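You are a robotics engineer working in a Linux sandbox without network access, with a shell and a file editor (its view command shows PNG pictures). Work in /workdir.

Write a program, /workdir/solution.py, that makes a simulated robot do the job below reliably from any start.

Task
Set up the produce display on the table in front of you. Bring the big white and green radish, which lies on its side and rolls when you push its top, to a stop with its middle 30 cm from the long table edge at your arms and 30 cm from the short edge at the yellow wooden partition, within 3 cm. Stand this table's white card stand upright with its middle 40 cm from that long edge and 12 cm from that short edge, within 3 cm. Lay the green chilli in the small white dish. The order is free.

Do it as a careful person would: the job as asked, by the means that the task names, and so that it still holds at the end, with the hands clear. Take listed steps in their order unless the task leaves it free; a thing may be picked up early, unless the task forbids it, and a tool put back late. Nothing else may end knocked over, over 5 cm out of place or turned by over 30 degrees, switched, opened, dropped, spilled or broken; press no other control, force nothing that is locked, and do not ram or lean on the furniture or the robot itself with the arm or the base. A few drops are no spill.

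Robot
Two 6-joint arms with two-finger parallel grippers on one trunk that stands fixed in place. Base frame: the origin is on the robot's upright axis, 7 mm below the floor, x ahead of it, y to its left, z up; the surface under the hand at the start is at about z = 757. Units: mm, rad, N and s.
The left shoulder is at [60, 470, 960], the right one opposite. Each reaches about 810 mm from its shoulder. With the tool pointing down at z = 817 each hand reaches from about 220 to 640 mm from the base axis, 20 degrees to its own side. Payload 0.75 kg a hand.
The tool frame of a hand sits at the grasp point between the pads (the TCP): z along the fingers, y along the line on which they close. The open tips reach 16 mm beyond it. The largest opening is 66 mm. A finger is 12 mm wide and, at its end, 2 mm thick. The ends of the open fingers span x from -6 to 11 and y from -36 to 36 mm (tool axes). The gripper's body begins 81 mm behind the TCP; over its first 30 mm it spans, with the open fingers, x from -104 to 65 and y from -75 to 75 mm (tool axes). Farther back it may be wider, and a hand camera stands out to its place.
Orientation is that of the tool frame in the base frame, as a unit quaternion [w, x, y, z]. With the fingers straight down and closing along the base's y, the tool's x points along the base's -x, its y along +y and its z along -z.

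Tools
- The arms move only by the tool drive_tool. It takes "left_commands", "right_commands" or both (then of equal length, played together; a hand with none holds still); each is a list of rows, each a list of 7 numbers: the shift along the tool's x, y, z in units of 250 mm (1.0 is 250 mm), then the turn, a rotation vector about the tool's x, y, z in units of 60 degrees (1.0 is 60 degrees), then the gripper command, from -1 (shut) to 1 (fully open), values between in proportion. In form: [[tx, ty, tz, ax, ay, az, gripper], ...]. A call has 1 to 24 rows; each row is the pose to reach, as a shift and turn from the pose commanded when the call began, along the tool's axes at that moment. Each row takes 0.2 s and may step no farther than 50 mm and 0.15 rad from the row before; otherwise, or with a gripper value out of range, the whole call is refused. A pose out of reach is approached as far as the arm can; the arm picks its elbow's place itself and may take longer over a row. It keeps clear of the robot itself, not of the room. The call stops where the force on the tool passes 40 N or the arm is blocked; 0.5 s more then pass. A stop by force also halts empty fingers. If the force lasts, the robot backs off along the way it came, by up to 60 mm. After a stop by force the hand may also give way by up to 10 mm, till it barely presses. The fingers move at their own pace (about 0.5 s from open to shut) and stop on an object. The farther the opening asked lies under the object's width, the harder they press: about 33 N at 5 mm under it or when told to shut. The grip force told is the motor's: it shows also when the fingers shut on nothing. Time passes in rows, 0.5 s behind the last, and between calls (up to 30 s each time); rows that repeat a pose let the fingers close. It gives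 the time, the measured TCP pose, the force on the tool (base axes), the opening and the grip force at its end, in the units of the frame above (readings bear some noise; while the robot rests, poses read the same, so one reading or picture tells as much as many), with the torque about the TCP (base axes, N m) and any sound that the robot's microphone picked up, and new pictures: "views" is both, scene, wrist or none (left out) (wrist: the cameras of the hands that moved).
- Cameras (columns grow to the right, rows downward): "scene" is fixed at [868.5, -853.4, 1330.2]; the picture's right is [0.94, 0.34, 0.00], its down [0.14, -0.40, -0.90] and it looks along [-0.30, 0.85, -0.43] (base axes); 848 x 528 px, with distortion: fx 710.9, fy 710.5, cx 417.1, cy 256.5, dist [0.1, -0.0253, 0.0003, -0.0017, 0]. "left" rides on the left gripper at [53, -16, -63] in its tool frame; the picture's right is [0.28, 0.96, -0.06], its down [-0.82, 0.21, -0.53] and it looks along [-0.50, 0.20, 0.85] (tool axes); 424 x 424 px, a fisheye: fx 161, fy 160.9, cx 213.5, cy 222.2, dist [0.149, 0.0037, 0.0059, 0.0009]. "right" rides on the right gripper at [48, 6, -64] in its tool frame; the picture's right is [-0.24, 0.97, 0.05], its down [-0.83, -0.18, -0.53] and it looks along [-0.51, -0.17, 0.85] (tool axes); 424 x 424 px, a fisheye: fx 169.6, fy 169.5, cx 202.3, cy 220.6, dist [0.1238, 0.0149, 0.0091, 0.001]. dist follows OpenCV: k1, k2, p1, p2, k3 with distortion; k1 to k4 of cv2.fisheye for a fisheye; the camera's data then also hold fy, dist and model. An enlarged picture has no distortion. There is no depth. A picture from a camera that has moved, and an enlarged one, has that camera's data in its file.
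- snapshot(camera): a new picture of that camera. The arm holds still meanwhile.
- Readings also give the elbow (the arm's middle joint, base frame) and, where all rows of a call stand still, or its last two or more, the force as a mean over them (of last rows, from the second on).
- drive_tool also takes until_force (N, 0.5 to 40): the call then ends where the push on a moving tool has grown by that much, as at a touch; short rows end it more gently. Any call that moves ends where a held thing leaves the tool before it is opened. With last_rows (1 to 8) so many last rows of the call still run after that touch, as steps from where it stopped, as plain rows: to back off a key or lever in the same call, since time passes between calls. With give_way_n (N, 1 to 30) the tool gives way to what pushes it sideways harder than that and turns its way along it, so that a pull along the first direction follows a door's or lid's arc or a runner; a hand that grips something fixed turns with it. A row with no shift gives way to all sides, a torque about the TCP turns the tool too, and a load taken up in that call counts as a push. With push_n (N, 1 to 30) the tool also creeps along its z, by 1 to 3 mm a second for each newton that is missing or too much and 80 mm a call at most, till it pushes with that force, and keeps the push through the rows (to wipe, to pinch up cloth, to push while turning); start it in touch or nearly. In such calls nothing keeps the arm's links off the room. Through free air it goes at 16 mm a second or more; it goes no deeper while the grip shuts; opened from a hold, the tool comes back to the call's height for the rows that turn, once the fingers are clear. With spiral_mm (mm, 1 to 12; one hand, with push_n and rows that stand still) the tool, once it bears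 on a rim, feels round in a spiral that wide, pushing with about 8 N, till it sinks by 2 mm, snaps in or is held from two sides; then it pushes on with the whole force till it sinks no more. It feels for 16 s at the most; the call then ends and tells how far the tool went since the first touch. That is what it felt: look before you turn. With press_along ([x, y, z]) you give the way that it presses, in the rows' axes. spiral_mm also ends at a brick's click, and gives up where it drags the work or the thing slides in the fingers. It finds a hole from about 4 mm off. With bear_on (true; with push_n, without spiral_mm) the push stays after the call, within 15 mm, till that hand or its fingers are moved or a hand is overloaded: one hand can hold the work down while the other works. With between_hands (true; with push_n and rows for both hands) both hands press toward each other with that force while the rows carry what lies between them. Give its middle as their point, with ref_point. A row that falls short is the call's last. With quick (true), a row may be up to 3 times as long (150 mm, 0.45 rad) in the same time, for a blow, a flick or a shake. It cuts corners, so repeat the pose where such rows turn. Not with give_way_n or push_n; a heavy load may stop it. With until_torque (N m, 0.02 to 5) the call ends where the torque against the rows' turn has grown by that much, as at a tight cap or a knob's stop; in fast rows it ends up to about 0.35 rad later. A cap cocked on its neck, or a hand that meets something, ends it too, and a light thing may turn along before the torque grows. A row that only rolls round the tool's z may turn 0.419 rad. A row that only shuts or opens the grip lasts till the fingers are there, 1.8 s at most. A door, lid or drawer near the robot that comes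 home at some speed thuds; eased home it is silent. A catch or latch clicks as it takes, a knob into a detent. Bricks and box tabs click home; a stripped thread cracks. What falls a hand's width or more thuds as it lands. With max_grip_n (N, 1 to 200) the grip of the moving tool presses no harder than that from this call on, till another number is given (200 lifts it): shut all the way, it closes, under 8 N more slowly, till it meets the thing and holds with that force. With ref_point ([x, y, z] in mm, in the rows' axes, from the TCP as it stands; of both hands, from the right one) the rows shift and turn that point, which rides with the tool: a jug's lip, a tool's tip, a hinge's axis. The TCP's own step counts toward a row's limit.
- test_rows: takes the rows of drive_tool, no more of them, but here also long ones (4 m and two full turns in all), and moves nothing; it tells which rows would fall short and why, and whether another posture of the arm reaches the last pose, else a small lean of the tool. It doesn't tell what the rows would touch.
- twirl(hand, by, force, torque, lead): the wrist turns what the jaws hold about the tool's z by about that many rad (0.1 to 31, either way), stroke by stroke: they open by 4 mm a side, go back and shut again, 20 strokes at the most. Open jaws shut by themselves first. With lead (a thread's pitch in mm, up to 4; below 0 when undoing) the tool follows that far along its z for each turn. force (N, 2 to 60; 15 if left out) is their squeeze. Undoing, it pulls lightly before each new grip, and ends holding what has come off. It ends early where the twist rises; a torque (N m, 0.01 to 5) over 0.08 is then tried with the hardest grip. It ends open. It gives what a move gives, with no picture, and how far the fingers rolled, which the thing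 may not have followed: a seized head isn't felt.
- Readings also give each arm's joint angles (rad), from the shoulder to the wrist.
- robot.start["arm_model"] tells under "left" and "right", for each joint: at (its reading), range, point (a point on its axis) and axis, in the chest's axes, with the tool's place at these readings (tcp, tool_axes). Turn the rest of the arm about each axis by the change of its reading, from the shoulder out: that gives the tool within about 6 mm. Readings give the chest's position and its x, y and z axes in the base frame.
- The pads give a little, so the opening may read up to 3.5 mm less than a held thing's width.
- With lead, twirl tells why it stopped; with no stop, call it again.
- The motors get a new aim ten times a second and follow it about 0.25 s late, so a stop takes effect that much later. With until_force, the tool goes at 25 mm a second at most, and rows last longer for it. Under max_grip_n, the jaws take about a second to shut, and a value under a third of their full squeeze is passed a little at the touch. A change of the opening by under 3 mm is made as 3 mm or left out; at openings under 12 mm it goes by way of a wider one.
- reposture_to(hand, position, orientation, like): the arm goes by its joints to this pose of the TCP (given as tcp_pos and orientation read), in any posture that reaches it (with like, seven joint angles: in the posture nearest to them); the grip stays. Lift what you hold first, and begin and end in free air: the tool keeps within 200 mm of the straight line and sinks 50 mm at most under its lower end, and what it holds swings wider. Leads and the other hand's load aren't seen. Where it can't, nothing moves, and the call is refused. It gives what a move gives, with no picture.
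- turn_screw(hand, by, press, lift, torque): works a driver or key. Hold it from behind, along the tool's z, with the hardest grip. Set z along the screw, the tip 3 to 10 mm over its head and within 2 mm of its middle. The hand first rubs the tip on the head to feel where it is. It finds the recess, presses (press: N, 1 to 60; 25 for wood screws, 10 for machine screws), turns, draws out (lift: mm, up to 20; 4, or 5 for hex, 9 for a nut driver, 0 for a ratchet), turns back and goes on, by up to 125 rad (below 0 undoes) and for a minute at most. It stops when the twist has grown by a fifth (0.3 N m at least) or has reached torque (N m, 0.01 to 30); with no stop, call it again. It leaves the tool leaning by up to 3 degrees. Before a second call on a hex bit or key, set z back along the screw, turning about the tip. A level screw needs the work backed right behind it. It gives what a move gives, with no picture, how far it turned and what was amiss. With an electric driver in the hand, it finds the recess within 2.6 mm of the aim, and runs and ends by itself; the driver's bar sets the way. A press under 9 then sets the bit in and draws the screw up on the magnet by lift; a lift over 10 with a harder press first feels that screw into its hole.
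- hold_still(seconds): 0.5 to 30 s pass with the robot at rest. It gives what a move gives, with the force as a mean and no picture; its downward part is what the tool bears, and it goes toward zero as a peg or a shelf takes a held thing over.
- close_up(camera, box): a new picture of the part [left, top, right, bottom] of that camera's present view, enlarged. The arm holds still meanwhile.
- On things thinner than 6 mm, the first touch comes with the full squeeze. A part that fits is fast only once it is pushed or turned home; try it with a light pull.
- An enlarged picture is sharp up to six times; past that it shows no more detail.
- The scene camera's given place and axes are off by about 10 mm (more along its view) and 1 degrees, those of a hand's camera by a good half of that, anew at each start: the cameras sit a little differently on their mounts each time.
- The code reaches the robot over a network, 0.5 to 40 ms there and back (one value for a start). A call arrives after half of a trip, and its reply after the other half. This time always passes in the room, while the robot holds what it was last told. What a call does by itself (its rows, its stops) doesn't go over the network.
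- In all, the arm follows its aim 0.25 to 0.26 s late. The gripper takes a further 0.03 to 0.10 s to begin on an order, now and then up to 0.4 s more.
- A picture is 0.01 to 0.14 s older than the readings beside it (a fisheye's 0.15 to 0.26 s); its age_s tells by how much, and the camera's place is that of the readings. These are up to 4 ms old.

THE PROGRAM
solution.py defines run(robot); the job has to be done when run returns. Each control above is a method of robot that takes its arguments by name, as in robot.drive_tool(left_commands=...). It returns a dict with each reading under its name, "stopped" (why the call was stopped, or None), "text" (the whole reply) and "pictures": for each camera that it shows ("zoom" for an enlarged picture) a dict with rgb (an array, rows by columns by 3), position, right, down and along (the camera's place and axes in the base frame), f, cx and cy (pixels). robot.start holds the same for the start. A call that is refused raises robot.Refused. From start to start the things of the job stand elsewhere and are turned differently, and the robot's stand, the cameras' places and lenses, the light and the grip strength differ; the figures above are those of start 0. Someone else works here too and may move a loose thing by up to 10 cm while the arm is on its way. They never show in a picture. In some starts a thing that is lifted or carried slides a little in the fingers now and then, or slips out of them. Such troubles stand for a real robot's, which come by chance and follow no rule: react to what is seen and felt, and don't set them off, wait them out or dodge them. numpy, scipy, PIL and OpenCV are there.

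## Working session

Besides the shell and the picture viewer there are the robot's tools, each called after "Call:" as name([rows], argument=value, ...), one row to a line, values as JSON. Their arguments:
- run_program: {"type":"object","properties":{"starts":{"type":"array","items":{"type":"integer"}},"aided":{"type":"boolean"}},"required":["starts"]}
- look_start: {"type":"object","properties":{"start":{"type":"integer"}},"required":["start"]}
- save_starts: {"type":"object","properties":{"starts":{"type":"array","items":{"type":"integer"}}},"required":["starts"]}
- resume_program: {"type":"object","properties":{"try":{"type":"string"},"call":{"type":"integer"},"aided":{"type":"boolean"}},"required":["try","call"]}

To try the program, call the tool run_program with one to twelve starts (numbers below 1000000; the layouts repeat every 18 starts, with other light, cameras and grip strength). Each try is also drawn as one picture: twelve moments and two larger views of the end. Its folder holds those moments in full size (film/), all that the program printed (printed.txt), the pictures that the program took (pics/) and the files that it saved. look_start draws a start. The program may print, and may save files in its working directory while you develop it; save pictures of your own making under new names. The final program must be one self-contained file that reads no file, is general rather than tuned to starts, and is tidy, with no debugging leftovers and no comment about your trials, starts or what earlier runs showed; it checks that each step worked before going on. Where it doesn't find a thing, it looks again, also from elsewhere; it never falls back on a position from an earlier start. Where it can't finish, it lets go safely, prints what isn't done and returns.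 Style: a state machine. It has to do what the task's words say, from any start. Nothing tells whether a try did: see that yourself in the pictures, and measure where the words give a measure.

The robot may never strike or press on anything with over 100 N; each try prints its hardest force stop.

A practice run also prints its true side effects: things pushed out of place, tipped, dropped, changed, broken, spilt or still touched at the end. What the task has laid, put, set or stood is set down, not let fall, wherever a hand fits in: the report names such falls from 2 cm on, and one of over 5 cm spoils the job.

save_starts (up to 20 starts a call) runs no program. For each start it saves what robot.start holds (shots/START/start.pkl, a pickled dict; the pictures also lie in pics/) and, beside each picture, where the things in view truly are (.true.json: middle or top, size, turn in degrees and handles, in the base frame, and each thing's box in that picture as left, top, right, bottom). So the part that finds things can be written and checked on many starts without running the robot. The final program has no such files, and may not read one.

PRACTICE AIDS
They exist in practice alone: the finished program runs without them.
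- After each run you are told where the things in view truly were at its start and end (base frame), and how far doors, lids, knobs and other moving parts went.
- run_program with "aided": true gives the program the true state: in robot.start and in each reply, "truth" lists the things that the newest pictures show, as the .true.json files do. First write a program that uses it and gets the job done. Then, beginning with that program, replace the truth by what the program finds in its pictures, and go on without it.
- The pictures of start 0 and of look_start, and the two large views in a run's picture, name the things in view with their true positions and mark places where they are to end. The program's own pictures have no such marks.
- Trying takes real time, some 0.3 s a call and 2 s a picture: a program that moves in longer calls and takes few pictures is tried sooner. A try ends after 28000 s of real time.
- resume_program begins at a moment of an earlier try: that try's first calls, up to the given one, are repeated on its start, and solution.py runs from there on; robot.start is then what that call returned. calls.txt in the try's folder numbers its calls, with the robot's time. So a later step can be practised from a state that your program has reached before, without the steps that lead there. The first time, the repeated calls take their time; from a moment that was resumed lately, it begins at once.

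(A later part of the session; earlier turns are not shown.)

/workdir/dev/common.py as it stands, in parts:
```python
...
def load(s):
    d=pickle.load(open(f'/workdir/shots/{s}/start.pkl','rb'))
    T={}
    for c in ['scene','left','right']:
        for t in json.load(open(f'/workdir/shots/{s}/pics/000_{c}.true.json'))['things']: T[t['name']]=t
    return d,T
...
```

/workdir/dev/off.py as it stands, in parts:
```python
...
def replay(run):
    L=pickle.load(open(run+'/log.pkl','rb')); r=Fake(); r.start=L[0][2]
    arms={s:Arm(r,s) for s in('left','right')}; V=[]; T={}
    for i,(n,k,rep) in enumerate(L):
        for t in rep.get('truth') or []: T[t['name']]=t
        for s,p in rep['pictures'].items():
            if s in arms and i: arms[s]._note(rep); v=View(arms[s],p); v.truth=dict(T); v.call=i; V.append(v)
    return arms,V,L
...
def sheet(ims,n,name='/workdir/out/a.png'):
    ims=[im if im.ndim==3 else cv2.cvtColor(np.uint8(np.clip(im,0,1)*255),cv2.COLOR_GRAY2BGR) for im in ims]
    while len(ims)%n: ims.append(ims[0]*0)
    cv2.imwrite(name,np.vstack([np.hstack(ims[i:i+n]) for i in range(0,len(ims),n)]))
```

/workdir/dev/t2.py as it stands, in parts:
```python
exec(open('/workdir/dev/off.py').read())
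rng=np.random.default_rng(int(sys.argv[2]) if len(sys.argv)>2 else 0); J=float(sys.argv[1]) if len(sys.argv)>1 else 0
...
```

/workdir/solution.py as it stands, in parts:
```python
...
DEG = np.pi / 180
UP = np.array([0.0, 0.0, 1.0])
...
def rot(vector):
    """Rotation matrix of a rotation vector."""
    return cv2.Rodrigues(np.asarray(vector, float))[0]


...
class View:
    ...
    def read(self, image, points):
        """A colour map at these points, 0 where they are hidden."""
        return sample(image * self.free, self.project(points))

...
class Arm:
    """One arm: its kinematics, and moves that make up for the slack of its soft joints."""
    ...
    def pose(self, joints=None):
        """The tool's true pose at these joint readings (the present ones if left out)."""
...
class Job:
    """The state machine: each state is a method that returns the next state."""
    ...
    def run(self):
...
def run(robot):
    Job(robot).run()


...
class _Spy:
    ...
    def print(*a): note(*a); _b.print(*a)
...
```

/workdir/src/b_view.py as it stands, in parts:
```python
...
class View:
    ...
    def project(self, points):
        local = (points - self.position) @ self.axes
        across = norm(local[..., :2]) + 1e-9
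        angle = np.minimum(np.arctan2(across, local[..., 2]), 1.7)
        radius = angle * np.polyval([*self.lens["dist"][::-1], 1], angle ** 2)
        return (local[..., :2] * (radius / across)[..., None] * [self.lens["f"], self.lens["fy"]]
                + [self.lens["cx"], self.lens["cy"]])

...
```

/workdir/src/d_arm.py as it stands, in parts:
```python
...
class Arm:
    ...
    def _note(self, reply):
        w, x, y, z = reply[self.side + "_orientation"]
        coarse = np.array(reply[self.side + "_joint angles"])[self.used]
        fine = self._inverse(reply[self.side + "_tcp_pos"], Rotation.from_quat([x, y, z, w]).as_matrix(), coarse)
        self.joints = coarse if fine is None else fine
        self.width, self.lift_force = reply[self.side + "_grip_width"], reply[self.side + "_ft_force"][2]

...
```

View /workdir/runs/010_start0/film.png

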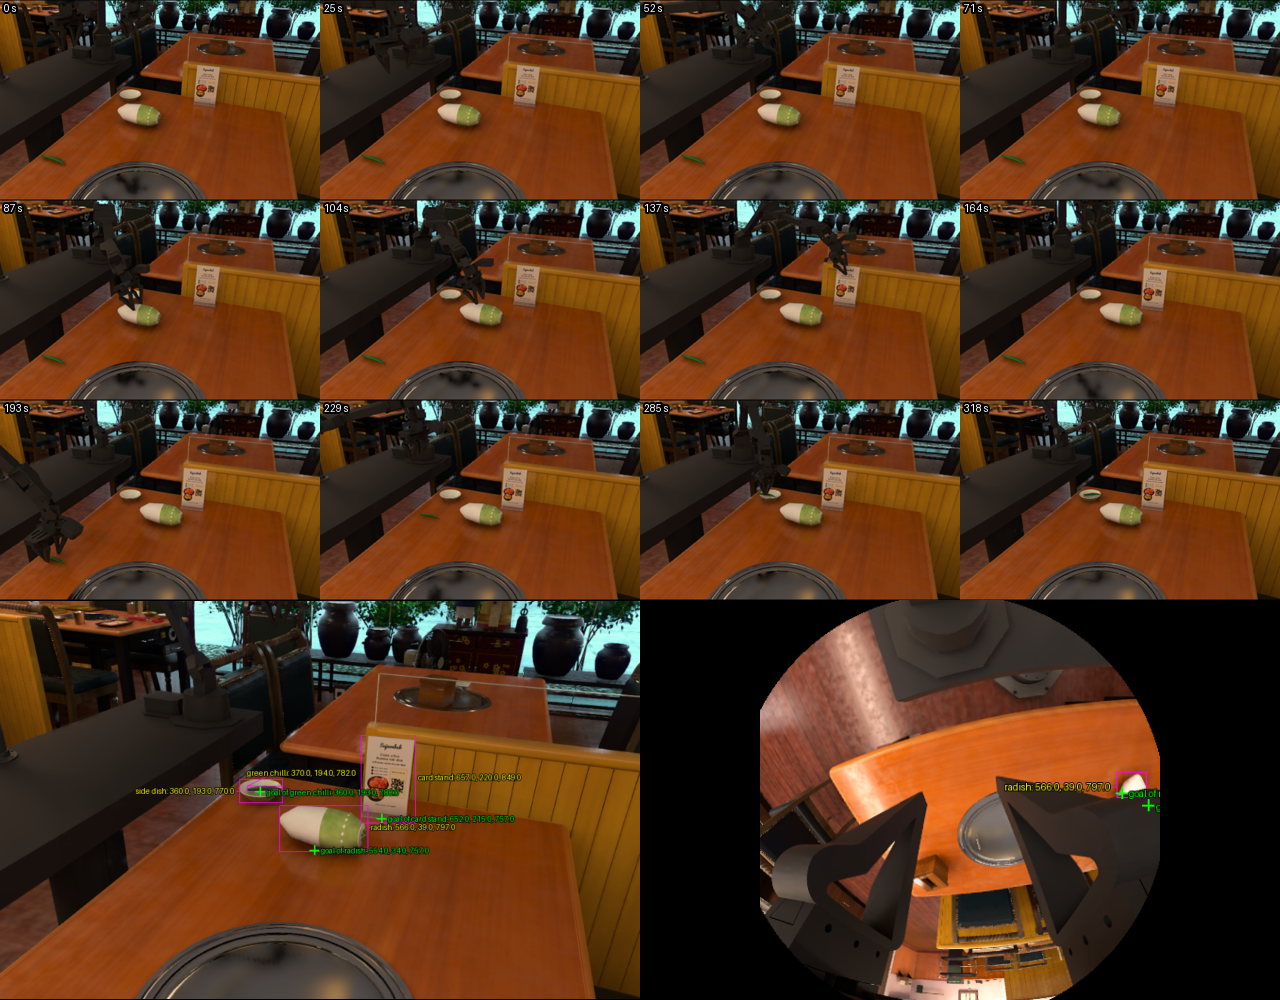

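View /workdir/out/a.png

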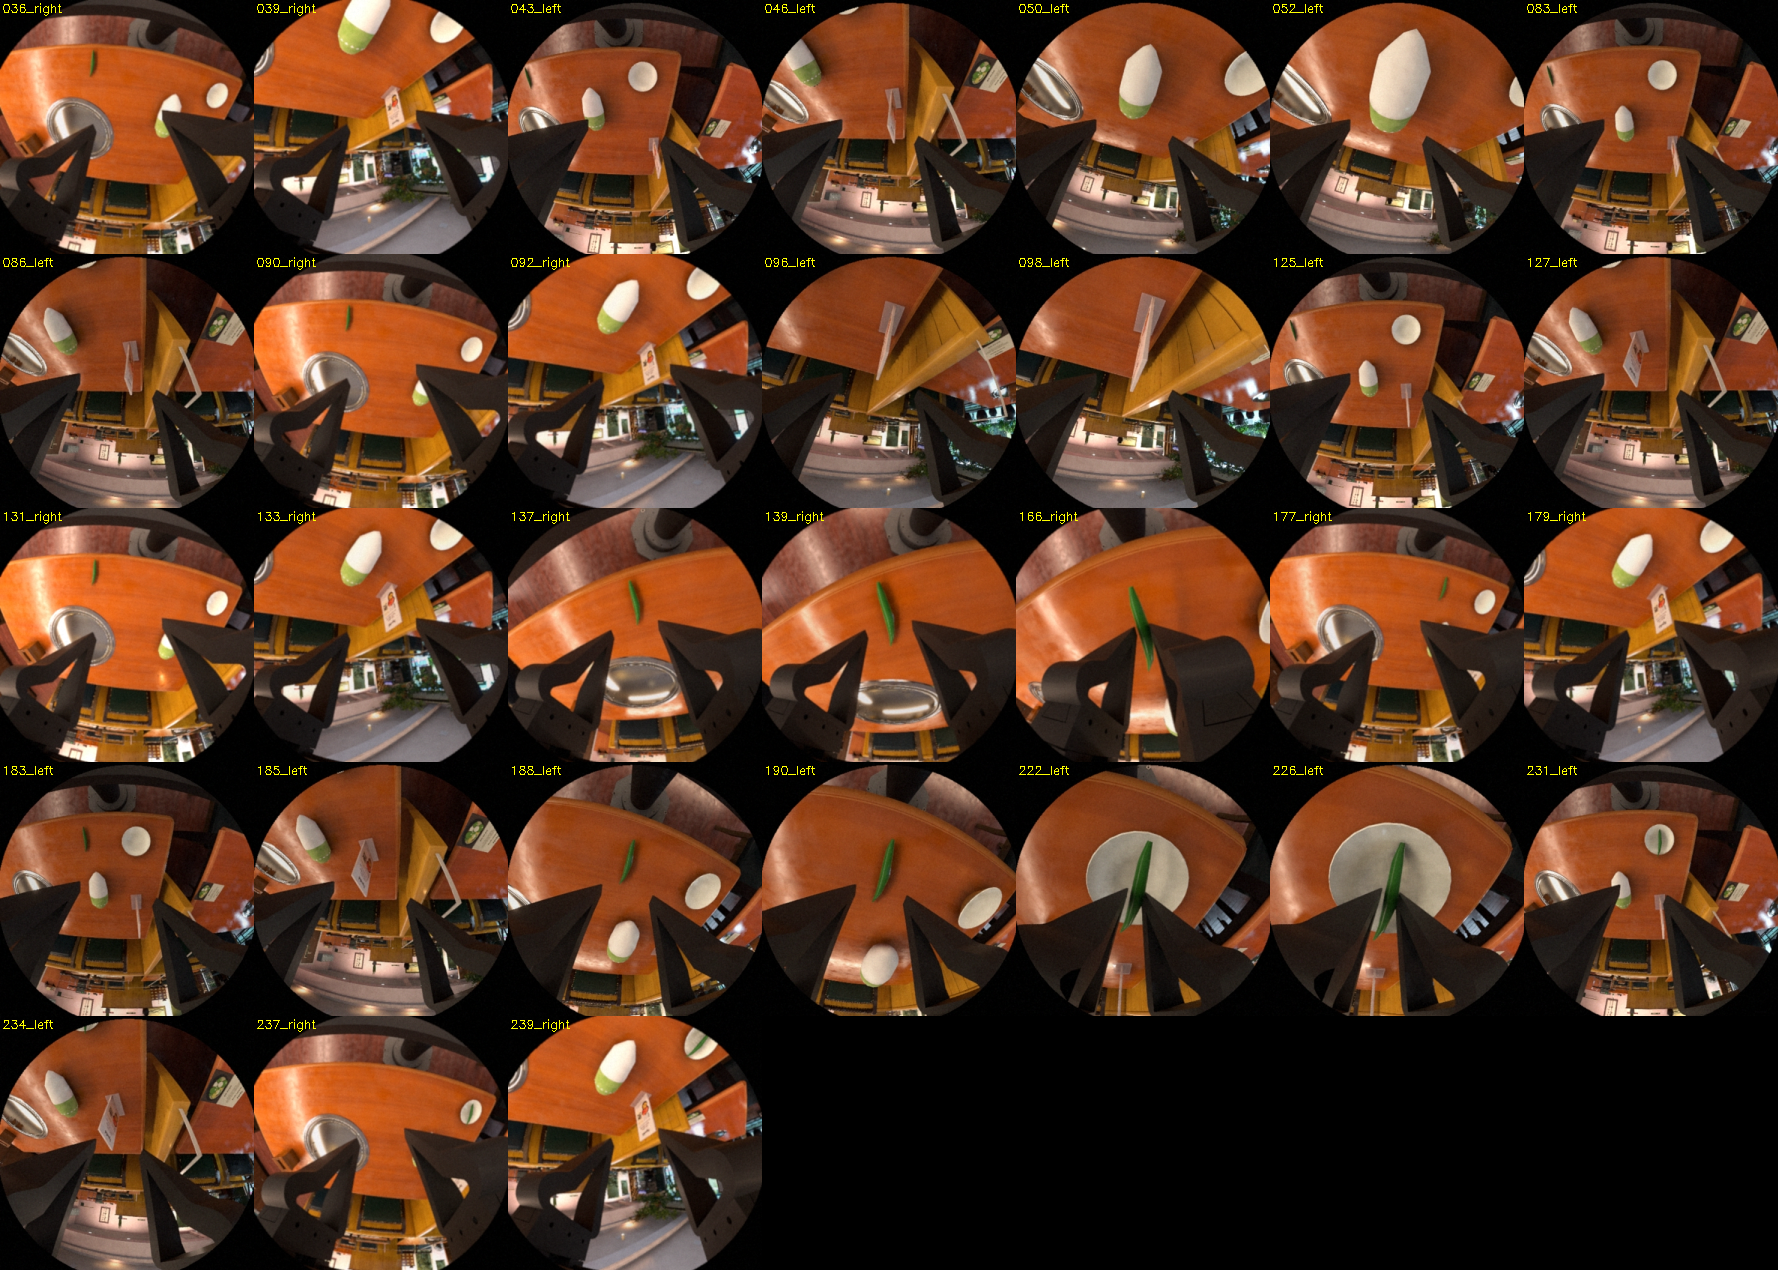

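```bash
cd /workdir && cat > dev/rerun.py <<'E'
# rerun.py run first last thing : replays the log through the run's own program and prints each call
import sys,pickle,glob,os,numpy as np
d=glob.glob('/workdir/runs/'+sys.argv[1])[0]; a,b=int(sys.argv[2]),int(sys.argv[3]); nm={'r':'radish','c':'card stand','h':'green chilli','d':'side dish'}
src=open(d+'/solution.py').read().split('# ---- development wrapper')[0]; exec(src)
np.set_printoptions(precision=1,suppress=True,linewidth=220)
L=pickle.load(open(d+'/log.pkl','rb'))
class Done(BaseException): pass
class R:
    start=L[0][2]; i=0; T={}
    class Refused(Exception): pass
    def drive_tool(s,**k):
        s.i+=1
        if s.i>min(b,len(L)-1): raise Done
        for t in L[s.i][2].get('truth') or []: s.T[t['name']]=t
        return L[s.i][2]
r=R(); on=Arm._note
def note(s,rep):
    on(s,rep)
    if r.i>=a and r.i:
        f=sys._getframe(2); p=s.pose(); c=s.pose(s.commanded); o=[r.i,f.f_back.f_code.co_name[:9]+'/'+f.f_code.co_name[:7],p[:3],'cmd',(c-p)[:3].round().astype(int),'Fz',s.lift_force,'w',s.width]
        if 'poses' in f.f_locals: o+=['err',(p-f.f_locals['poses'][-1])[:3]]
        if r.T:
            t=r.T['table two inner end']; a0=(t['yaw']%360-180); o0=np.array(t['top'])+rot(a0*DEG*UP)@[-400,265,0.]
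            for k in sys.argv[4]: v=r.T[nm[k]]; o+=[k,((v['centre']-o0)@rot(a0*DEG*UP)).round().astype(int),v['tilt']]
        print(*o)
Arm._note=note
job=Job(r)
try: job.run()
except Done: pass
E
python3 dev/rerun.py 010_start0 42 64 r;python3 dev/rerun.py 010_start0 79 99 c; python3 dev/rerun.py 010_start0 160 195 h
```

```text
42 move/_follow [ 224.7 -334.7  104.9] cmd [ 0  0 -2] Fz -1.6 w 66.0 err [0.3 0.2 0.4] r [ 233 -335   40] 0
43 move/_follow [ 223.6 -335.    78.6] cmd [-1  2 -7] Fz 5.7 w 66.0 err [-0.9 -0.1 -2.8] r [ 233 -335   40] 0
44 touch_dow/nudge [ 223.7 -335.1   76.1] cmd [-2  2 -8] Fz 5.4 w 66.0 r [ 233 -335   40] 0
45 touch_dow/nudge [ 223.4 -334.2   72.6] cmd [-1  1 -7] Fz 6.0 w 66.0 r [ 233 -335   40] 0
46 touch_dow/nudge [ 223.1 -333.6   68. ] cmd [-1  1 -6] Fz 5.5 w 66.0 r [ 233 -335   40] 0
47 touch_dow/nudge [ 223.3 -334.1   65.8] cmd [-1  1 -7] Fz 5.5 w 66.0 r [ 233 -335   40] 0
48 touch_dow/nudge [ 223.6 -334.4   63. ] cmd [-1  2 -7] Fz 5.3 w 66.0 r [ 233 -335   40] 0
49 touch_dow/nudge [ 223.4 -334.6   60.1] cmd [-1  2 -7] Fz 4.8 w 66.0 r [ 233 -335   40] 0
50 touch_dow/nudge [ 223.3 -334.3   56.8] cmd [-1  2 -7] Fz 5.7 w 66.0 r [ 233 -335   40] 0
51 touch_dow/nudge [ 223.5 -334.5   53.7] cmd [-1  2 -6] Fz 6.0 w 66.0 r [ 233 -335   40] 0
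52 touch_dow/nudge [ 223.4 -334.8   52.5] cmd [-1  2 -8] Fz 5.4 w 66.0 r [ 233 -335   40] 0
53 touch_dow/nudge [ 223.6 -334.9   52.4] cmd [ -1   2 -11] Fz 8.6 w 66.0 r [ 233 -335   40] 0
54 touch_dow/nudge [ 224.6 -335.3   52.6] cmd [ -2   3 -14] Fz 10.8 w 66.0 r [ 234 -335   40] 0
55 straddle_/nudge [ 225.3 -336.2   52.3] cmd [ -3   3 -22] Fz 16.8 w 66.0 r [ 235 -336   40] 0
56 slide_rad/nudge [ 231.9 -336.6   52.3] cmd [  5  13 -22] Fz 13.2 w 66.0 r [ 241 -336   41] 0
57 slide_rad/nudge [ 257.2 -321.9   52.2] cmd [  5  15 -22] Fz 12.4 w 66.0 r [ 266 -321   41] 0
58 slide_rad/nudge [ 272.3 -312.9   52.3] cmd [  5  15 -22] Fz 12.1 w 66.0 r [ 281 -312   41] 0
59 slide_rad/nudge [ 289.8 -305.4   52.3] cmd [  5  16 -22] Fz 11.4 w 66.0 r [ 298 -304   41] 0
60 slide_rad/nudge [ 305.9 -297.2   52.2] cmd [  4  16 -22] Fz 11.0 w 66.0 r [ 314 -296   41] 0
61 slide_rad/nudge [ 305.9 -297.2   52.2] cmd [  3  16 -22] Fz 12.0 w 66.0 r [ 314 -296   41] 0
62 slide_rad/nudge [ 305.9 -297.2   52.1] cmd [  2  16 -22] Fz 14.2 w 66.0 r [ 314 -296   41] 0
63 slide_rad/ease [ 305.8 -297.4   52.3] cmd [0 0 0] Fz 4.8 w 66.0 r [ 314 -296   41] 0
64 move/_follow [ 304.3 -296.5   86.4] cmd [ 4 -3 30] Fz -8.5 w 66.0 err [ -1.5   0.9 -10.8] r [ 313 -296   40] 0
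79 look/picture [398.4 -68.3 211.7] cmd [4 0 0] Fz -3.5 w 66.0 c [448 -52  92] 0
80 move/_follow [443.  -60.9 149.3] cmd [3 1 0] Fz -0.1 w 66.0 err [ 0.4 -0.5 -1.1] c [448 -52  92] 0
81 take_card/grip [445.1 -60.3 147.8] cmd [1 0 2] Fz 0.4 w 5.1 c [448 -53  92] 0
82 take_card/grip [445.1 -60.3 147.8] cmd [1 0 2] Fz -0.2 w 5.1 c [448 -53  92] 0
83 move/_follow [444.7 -59.9 157.7] cmd [ 2  1 14] Fz -7.2 w 5.1 err [-0.4  0.4 -2.1] c [447 -53 102] 1
84 move/_follow [429.7 -78.9 148.8] cmd [-1 -2 21] Fz -4.3 w 5.1 err [  1.3   1.4 -11. ] c [432 -71  93] 1
85 move/_follow [ 412.9 -101.5  156.4] cmd [ 0 -1 24] Fz -1.9 w 5.1 err [-1.3 -1.3 -3.4] c [416 -94 101] 1
86 move/_follow [ 400.4 -119.8  160.3] cmd [ 0 -1 24] Fz -3.2 w 5.1 err [0.4 0.2 0.5] c [ 404 -114  104] 0
87 touch_dow/nudge [ 399.  -118.8  157.4] cmd [ 1 -2 24] Fz -0.3 w 5.1 c [ 402 -112  101] 1
88 touch_dow/nudge [ 399.  -119.1  156.4] cmd [ 1 -1 22] Fz 0.2 w 5.1 c [ 402 -113  101] 0
89 touch_dow/nudge [ 399.1 -119.3  155.3] cmd [ 1 -1 20] Fz 1.4 w 5.1 c [ 403 -113   99] 0
90 touch_dow/nudge [ 399.1 -119.8  153.7] cmd [ 1 -1 18] Fz 0.8 w 5.1 c [ 403 -114   98] 0
91 touch_dow/nudge [ 398.6 -119.6  150.6] cmd [ 1 -1 19] Fz 0.6 w 5.1 c [ 402 -113   95] 0
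92 touch_dow/nudge [ 398.7 -119.5  149.1] cmd [ 1 -1 17] Fz 0.8 w 5.1 c [ 403 -114   93] 0
93 touch_dow/nudge [ 399.2 -120.   149.1] cmd [ 1  0 14] Fz 0.6 w 5.1 c [ 403 -114   93] 0
94 touch_dow/nudge [ 399.6 -120.5  147.8] cmd [ 0  0 12] Fz 3.1 w 5.1 c [ 403 -114   92] 0
95 touch_dow/nudge [ 399.9 -120.8  147.7] cmd [0 0 9] Fz 4.3 w 5.1 c [ 404 -115   92] 0
96 stand_car/ease [ 400.2 -120.9  147.8] cmd [1 0 1] Fz 0.7 w 5.1 c [ 404 -115   92] 0
97 stand_car/grip [ 400.2 -120.9  147.8] cmd [1 0 1] Fz 2.0 w 20.2 c [ 404 -115   92] 0
98 stand_car/grip [ 400.2 -120.9  147.8] cmd [1 0 1] Fz 1.9 w 66.0 c [ 404 -115   92] 0
99 move/_follow [ 347.4 -125.4  224.6] cmd [-2  1 18] Fz 1.2 w 66.0 err [-0.  0.  4.] c [ 404 -115   92] 0
160 look/picture [  92.3 -337.6   56.2] cmd [-1  2 -7] Fz 5.7 w 43.0 h [ 103 -336    6] 0
161 move/_follow [  93.4 -336.8   37.8] cmd [-2  3 -7] Fz 5.4 w 43.0 err [ 0.6 -1.  -0.2] h [ 103 -336    6] 0
162 move/_follow [  92.3 -334.2   13.6] cmd [-1  1 -5] Fz 4.2 w 43.0 err [-0.5  1.7 -1.4] h [ 103 -336    6] 0
163 touch_dow/nudge [  92.4 -334.    10.5] cmd [-1  1 -5] Fz 4.4 w 43.0 h [ 103 -336    6] 0
164 touch_dow/nudge [  92.5 -334.3    7.9] cmd [-2  2 -5] Fz 4.4 w 43.0 h [ 103 -336    6] 0
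165 touch_dow/nudge [  92.6 -334.6    5.5] cmd [-2  2 -6] Fz 5.7 w 43.0 h [ 103 -336    6] 0
166 touch_dow/nudge [  92.5 -334.5    2. ] cmd [-2  2 -6] Fz 5.1 w 43.0 h [ 103 -336    6] 0
167 touch_dow/nudge [  92.5 -334.7   -0.5] cmd [-2  2 -6] Fz 5.9 w 43.0 h [ 103 -336    6] 0
168 touch_dow/nudge [  92.6 -334.6   -3.7] cmd [-2  2 -6] Fz 5.0 w 43.0 h [ 103 -336    6] 0
169 touch_dow/nudge [  92.9 -335.2   -4.3] cmd [-2  3 -8] Fz 7.3 w 42.8 h [ 103 -336    6] 0
170 touch_dow/nudge [  92.9 -335.3   -4.3] cmd [ -2   3 -11] Fz 10.4 w 42.6 h [ 103 -336    6] 0
171 lift_off/ease [  92.9 -335.3   -4.3] cmd [0 0 0] Fz 2.7 w 42.6 h [ 103 -336    6] 0
172 lift_off/nudge [  92.8 -334.1   -4.1] cmd [ 0 -1  2] Fz 0.6 w 43.0 h [ 103 -336    6] 0
173 lift_off/nudge [  92.8 -333.5   -4. ] cmd [ 0 -2  5] Fz 0.3 w 43.0 h [ 103 -336    6] 0
174 lift_off/nudge [  92.5 -333.2   -4. ] cmd [ 1 -2  7] Fz -2.2 w 43.0 h [ 103 -336    6] 0
175 lift_off/nudge [  91.8 -332.3   -3.9] cmd [ 1 -3 10] Fz -2.4 w 43.0 h [ 103 -336    6] 0
176 lift_off/nudge [  91.5 -331.4   -3.8] cmd [ 2 -4 12] Fz -3.8 w 43.3 h [ 103 -336    6] 0
177 lift_off/nudge [  91.1 -330.6   -3.7] cmd [ 2 -4 14] Fz -3.8 w 43.2 h [ 103 -336    6] 0
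178 lift_off/nudge [  90.  -329.5   -3.6] cmd [ 3 -6 17] Fz -6.1 w 43.2 h [ 103 -336    6] 0
179 lift_off/nudge [  89.9 -329.3   -3.5] cmd [ 3 -6 19] Fz -7.2 w 43.2 h [ 103 -336    6] 0
180 lift_off/nudge [  89.7 -328.1   -2.6] cmd [ 3 -7 21] Fz -8.1 w 43.0 h [ 103 -336    6] 0
181 take_chil/grip [  90.5 -329.5    0.7] cmd [ 3 -6 18] Fz -0.3 w 13.7 h [ 103 -330    6] 0
182 take_chil/grip [  90.5 -329.5    0.7] cmd [ 3 -6 18] Fz 0.4 w 13.7 h [ 103 -330    6] 0
183 move/_follow [  90.6 -329.5   27.9] cmd [ 3 -6 24] Fz -9.4 w 13.7 err [ 0.   0.  -5.9] h [ 103 -330   33] 0
184 move/_follow [  95.3 -297.9   34.8] cmd [ 2 -3 16] Fz -5.5 w 13.7 err [ 0.7 -0.5  1.1] h [ 107 -298   40] 3
185 move/_follow [  95.2 -260.    34.8] cmd [ 3 -2 13] Fz -4.7 w 13.7 err [-1.3 -0.9  1.1] h [ 106 -261   40] 3
186 move/_follow [  99.3 -220.7   34.5] cmd [ 2 -2 12] Fz -6.4 w 13.7 err [ 0.9 -0.1  0.8] h [ 110 -221   39] 3
187 move/_follow [  99.8 -182.9   34.4] cmd [ 3 -1 10] Fz -5.7 w 13.5 err [-0.4 -0.6  0.7] h [ 109 -183   39] 2
188 move/_follow [ 102.3 -144.1   35.1] cmd [ 3 -1  8] Fz -5.6 w 13.5 err [ 0.2 -0.3  1.4] h [ 112 -145   40] 2
189 look/picture [ 102.3 -144.1   35.1] cmd [ 3 -1  8] Fz -6.0 w 13.5 h [ 112 -145   40] 2
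190 move/_follow [ 102.9 -140.8   33.9] cmd [ 3 -1  8] Fz -5.6 w 13.5 err [-0.   0.7  0.2] h [ 112 -141   38] 2
191 move/_follow [ 104.9 -142.8   28.2] cmd [-2  3 -7] Fz 5.6 w 13.5 err [ 1.9 -1.2  4.5] h [ 114 -143   32] 3
192 move/_follow [ 105.6 -142.4   19.5] cmd [ -5   4 -11] Fz 11.4 w 13.7 err [ 2.6 -0.8  3.8] h [ 115 -142   26] 10
193 look/picture [ 105.6 -142.4   19.3] cmd [ -5   4 -10] Fz 11.2 w 13.5 h [ 115 -142   26] 10
194 lay_chill/grip [ 103.5 -140.7   15.1] cmd [-3  2 -6] Fz 5.5 w 39.5 h [ 117 -141   25] 14
195 move/_follow [ 103.2 -140.3   70.4] cmd [ 4 -4 12] Fz -9.2 w 39.5 err [-0.3  0.3  0.4] h [ 117 -141   25] 14
```

```bash
cd /workdir && for s in 0 5 8; do echo S$s; python3 dev/rerun.py 010_start$s 1 300 h > /tmp/r$s.txt; grep -B1 "lift_off/ease" /tmp/r$s.txt | grep touch; grep -B1 -A1 "take_chil/grip" /tmp/r$s.txt;  grep "straddle_/nudge" /tmp/r$s.txt; grep -B4 -A1 "lay_chill/grip" /tmp/r$s.txt; done
cat > /tmp/z.py <<'E'
exec(open('/workdir/dev/off.py').read())
arms,V,L=replay('/workdir/runs/010_start0'); ims=[]
for side in ('left','right'):
  for w in (66,43,13.5):
    v=[v for v in V if v.arm.side==side and abs(L[v.call][2][side+'_grip_width']-w)<1.5 and v.call>38][0]; w=L[v.call][2][side+'_grip_width']
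    im=cv2.resize(np.uint8(255*(v.lens['rgb'][...,::-1]/255)**.6),None,fx=3,fy=3,interpolation=cv2.INTER_CUBIC)
    for s in (1,-1):
        for z,c in ((16,(0,255,0)),(21,(0,255,255)),(26,(255,0,255))):
            for x in (-6,2.5,11):
                u=v.project(np.array([x,s*w/2,z]))*3+1; cv2.circle(im,(int(u[0]),int(u[1])),2,c,-1)
    ims.append(im[480:780,330:930])
sheet(ims,3)
E
python3 /tmp/z.py
```

```text
S0
122 touch_dow/nudge [  70.1 -642.3   -0.8] cmd [-4 -5 -7] Fz 13.6 w 44.2 h [  81 -648    6] 0
170 touch_dow/nudge [  92.9 -335.3   -4.3] cmd [ -2   3 -11] Fz 10.4 w 42.6 h [ 103 -336    6] 0
127 lift_off/nudge [  65.6 -642.2    2.6] cmd [4 0 7] Fz -10.8 w 43.9 h [  81 -648    6] 0
128 take_chil/grip [  65.2 -641.7    3.1] cmd [ 5 -1  6] Fz -3.0 w 13.4 h [  81 -645    6] 0
129 take_chil/grip [  65.2 -641.7    3.1] cmd [ 5 -1  6] Fz -3.6 w 13.4 h [  81 -645    6] 0
130 move/_follow [  62.1 -644.3   34.3] cmd [6 1 8] Fz -10.5 w 13.4 err [-3.1 -2.6 -2.9] h [  78 -647   37] 1
--
180 lift_off/nudge [  89.7 -328.1   -2.6] cmd [ 3 -7 21] Fz -8.1 w 43.0 h [ 103 -336    6] 0
181 take_chil/grip [  90.5 -329.5    0.7] cmd [ 3 -6 18] Fz -0.3 w 13.7 h [ 103 -330    6] 0
182 take_chil/grip [  90.5 -329.5    0.7] cmd [ 3 -6 18] Fz 0.4 w 13.7 h [ 103 -330    6] 0
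183 move/_follow [  90.6 -329.5   27.9] cmd [ 3 -6 24] Fz -9.4 w 13.7 err [ 0.   0.  -5.9] h [ 103 -330   33] 0
55 straddle_/nudge [ 225.3 -336.2   52.3] cmd [ -3   3 -22] Fz 16.8 w 66.0 h [  81 -648    6] 0
190 move/_follow [ 102.9 -140.8   33.9] cmd [ 3 -1  8] Fz -5.6 w 13.5 err [-0.   0.7  0.2] h [ 112 -141   38] 2
191 move/_follow [ 104.9 -142.8   28.2] cmd [-2  3 -7] Fz 5.6 w 13.5 err [ 1.9 -1.2  4.5] h [ 114 -143   32] 3
192 move/_follow [ 105.6 -142.4   19.5] cmd [ -5   4 -11] Fz 11.4 w 13.7 err [ 2.6 -0.8  3.8] h [ 115 -142   26] 10
193 look/picture [ 105.6 -142.4   19.3] cmd [ -5   4 -10] Fz 11.2 w 13.5 h [ 115 -142   26] 10
194 lay_chill/grip [ 103.5 -140.7   15.1] cmd [-3  2 -6] Fz 5.5 w 39.5 h [ 117 -141   25] 14
195 move/_follow [ 103.2 -140.3   70.4] cmd [ 4 -4 12] Fz -9.2 w 39.5 err [-0.3  0.3  0.4] h [ 117 -141   25] 14
S5
121 touch_dow/nudge [  97.4 -467.2    2. ] cmd [-2  3 -4] Fz 12.8 w 44.0 h [ 107 -464    7] 0
130 lift_off/nudge [  94.7 -473.9    6.2] cmd [ 2 10 17] Fz -9.8 w 44.0 h [ 107 -464    7] 0
131 take_chil/grip [  94.1 -475.5    6.3] cmd [ 3 11 17] Fz -2.2 w 14.3 h [ 106 -463    7] 0
132 take_chil/grip [  94.1 -475.5    6.3] cmd [ 3 11 17] Fz -1.7 w 14.3 h [ 106 -463    7] 0
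133 move/_follow [  92.3 -479.    37.3] cmd [ 3 12 19] Fz -10.4 w 14.3 err [-1.8 -3.6 -2.7] h [ 104 -467   38] 1
56 straddle_/nudge [ 263.3 -354.2   71.8] cmd [ -5   3 -24] Fz 16.8 w 66.1 h [ 107 -464    7] 0
140 move/_follow [  82.6 -241.6   39.7] cmd [-3  8 11] Fz 0.8 w 14.3 err [ 0.7 -0.4 -0.3] h [  93 -230   40] 2
141 move/_follow [  80.9 -242.7   24.8] cmd [-3  5  5] Fz 5.5 w 14.3 err [-1.1 -1.5 -5.2] h [  92 -231   28] 12
142 move/_follow [  82.6 -238.6   23.5] cmd [-2  8 11] Fz 3.5 w 14.3 err [0.7 2.6 1.6] h [  93 -227   27] 14
143 look/picture [  82.6 -238.5   23.5] cmd [-2  7 11] Fz 4.3 w 14.3 h [  93 -227   27] 14
144 lay_chill/grip [  82.6 -238.5   23.4] cmd [-2  7 11] Fz -0.3 w 40.3 h [  93 -227   27] 14
145 move/_follow [  81.3 -241.1   62. ] cmd [-1 11 39] Fz -7.8 w 40.3 err [-1.4 -2.7 -8. ] h [  93 -227   27] 14
S8
125 touch_dow/nudge [ 149.5 -611.4    1.6] cmd [ -1  -4 -12] Fz 16.0 w 44.2 h [ 156 -609    6] 0
169 touch_dow/nudge [  90.8 -395.2    6.6] cmd [ -2  -2 -10] Fz 12.8 w 42.1 h [  98 -392    6] 0
132 lift_off/nudge [ 144.4 -613.6    3.1] cmd [ 5  2 14] Fz -9.3 w 43.9 h [ 156 -609    6] 0
133 take_chil/grip [ 144.4 -612.9    4.5] cmd [ 5  2 12] Fz -2.5 w 13.2 h [ 154 -607    6] 0
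134 take_chil/grip [ 144.4 -612.9    4.5] cmd [ 5  2 12] Fz -3.3 w 13.2 h [ 154 -607    6] 0
135 move/_follow [ 141.8 -614.5   35.1] cmd [ 7  2 13] Fz -9.0 w 13.2 err [-2.7 -1.6 -4.5] h [ 151 -608   37] 1
--
176 lift_off/nudge [  89.2 -393.    10.8] cmd [ 0 -5 12] Fz -2.7 w 43.5 h [  98 -392    6] 0
177 take_chil/grip [  89.  -393.3   11. ] cmd [ 1 -5 12] Fz -0.7 w 13.2 h [  98 -390    6] 0
178 take_chil/grip [  89.  -393.3   11. ] cmd [ 1 -5 12] Fz 0.3 w 13.2 h [  98 -390    6] 0
179 move/_follow [  87.2 -391.1   34.8] cmd [ 2 -9 25] Fz -8.7 w 13.2 err [-1.8  2.2 -9.8] h [  97 -388   29] 1
52 straddle_/nudge [ 195.9 -453.6   65. ] cmd [ -4   2 -20] Fz 16.1 w 66.0 h [ 156 -609    6] 0
187 move/_follow [  68.  -166.1   43.9] cmd [ 5 -5 11] Fz -11.1 w 13.2 err [-1.2  1.2 -0.6] h [  76 -164   40] 2
188 move/_follow [  71.  -168.2   36.4] cmd [ 0 -2 -2] Fz 5.3 w 13.2 err [ 1.9 -1.   1.9] h [  79 -166   33] 2
189 move/_follow [  72.  -169.5   29.4] cmd [-6  3 -7] Fz 10.1 w 13.2 err [ 2.9 -2.2  2.8] h [  80 -166   27] 9
190 look/picture [  72.  -169.5   29.4] cmd [-6  3 -7] Fz 9.7 w 13.2 h [  80 -166   27] 9
191 lay_chill/grip [  70.4 -168.    26.7] cmd [-4  2 -4] Fz 5.6 w 40.2 h [  83 -167   24] 14
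192 move/_follow [  70.6 -168.2   69.9] cmd [ 4 -5 11] Fz -9.3 w 40.2 err [ 0.3 -0.2 -0.1] h [  83 -167   24] 14
```

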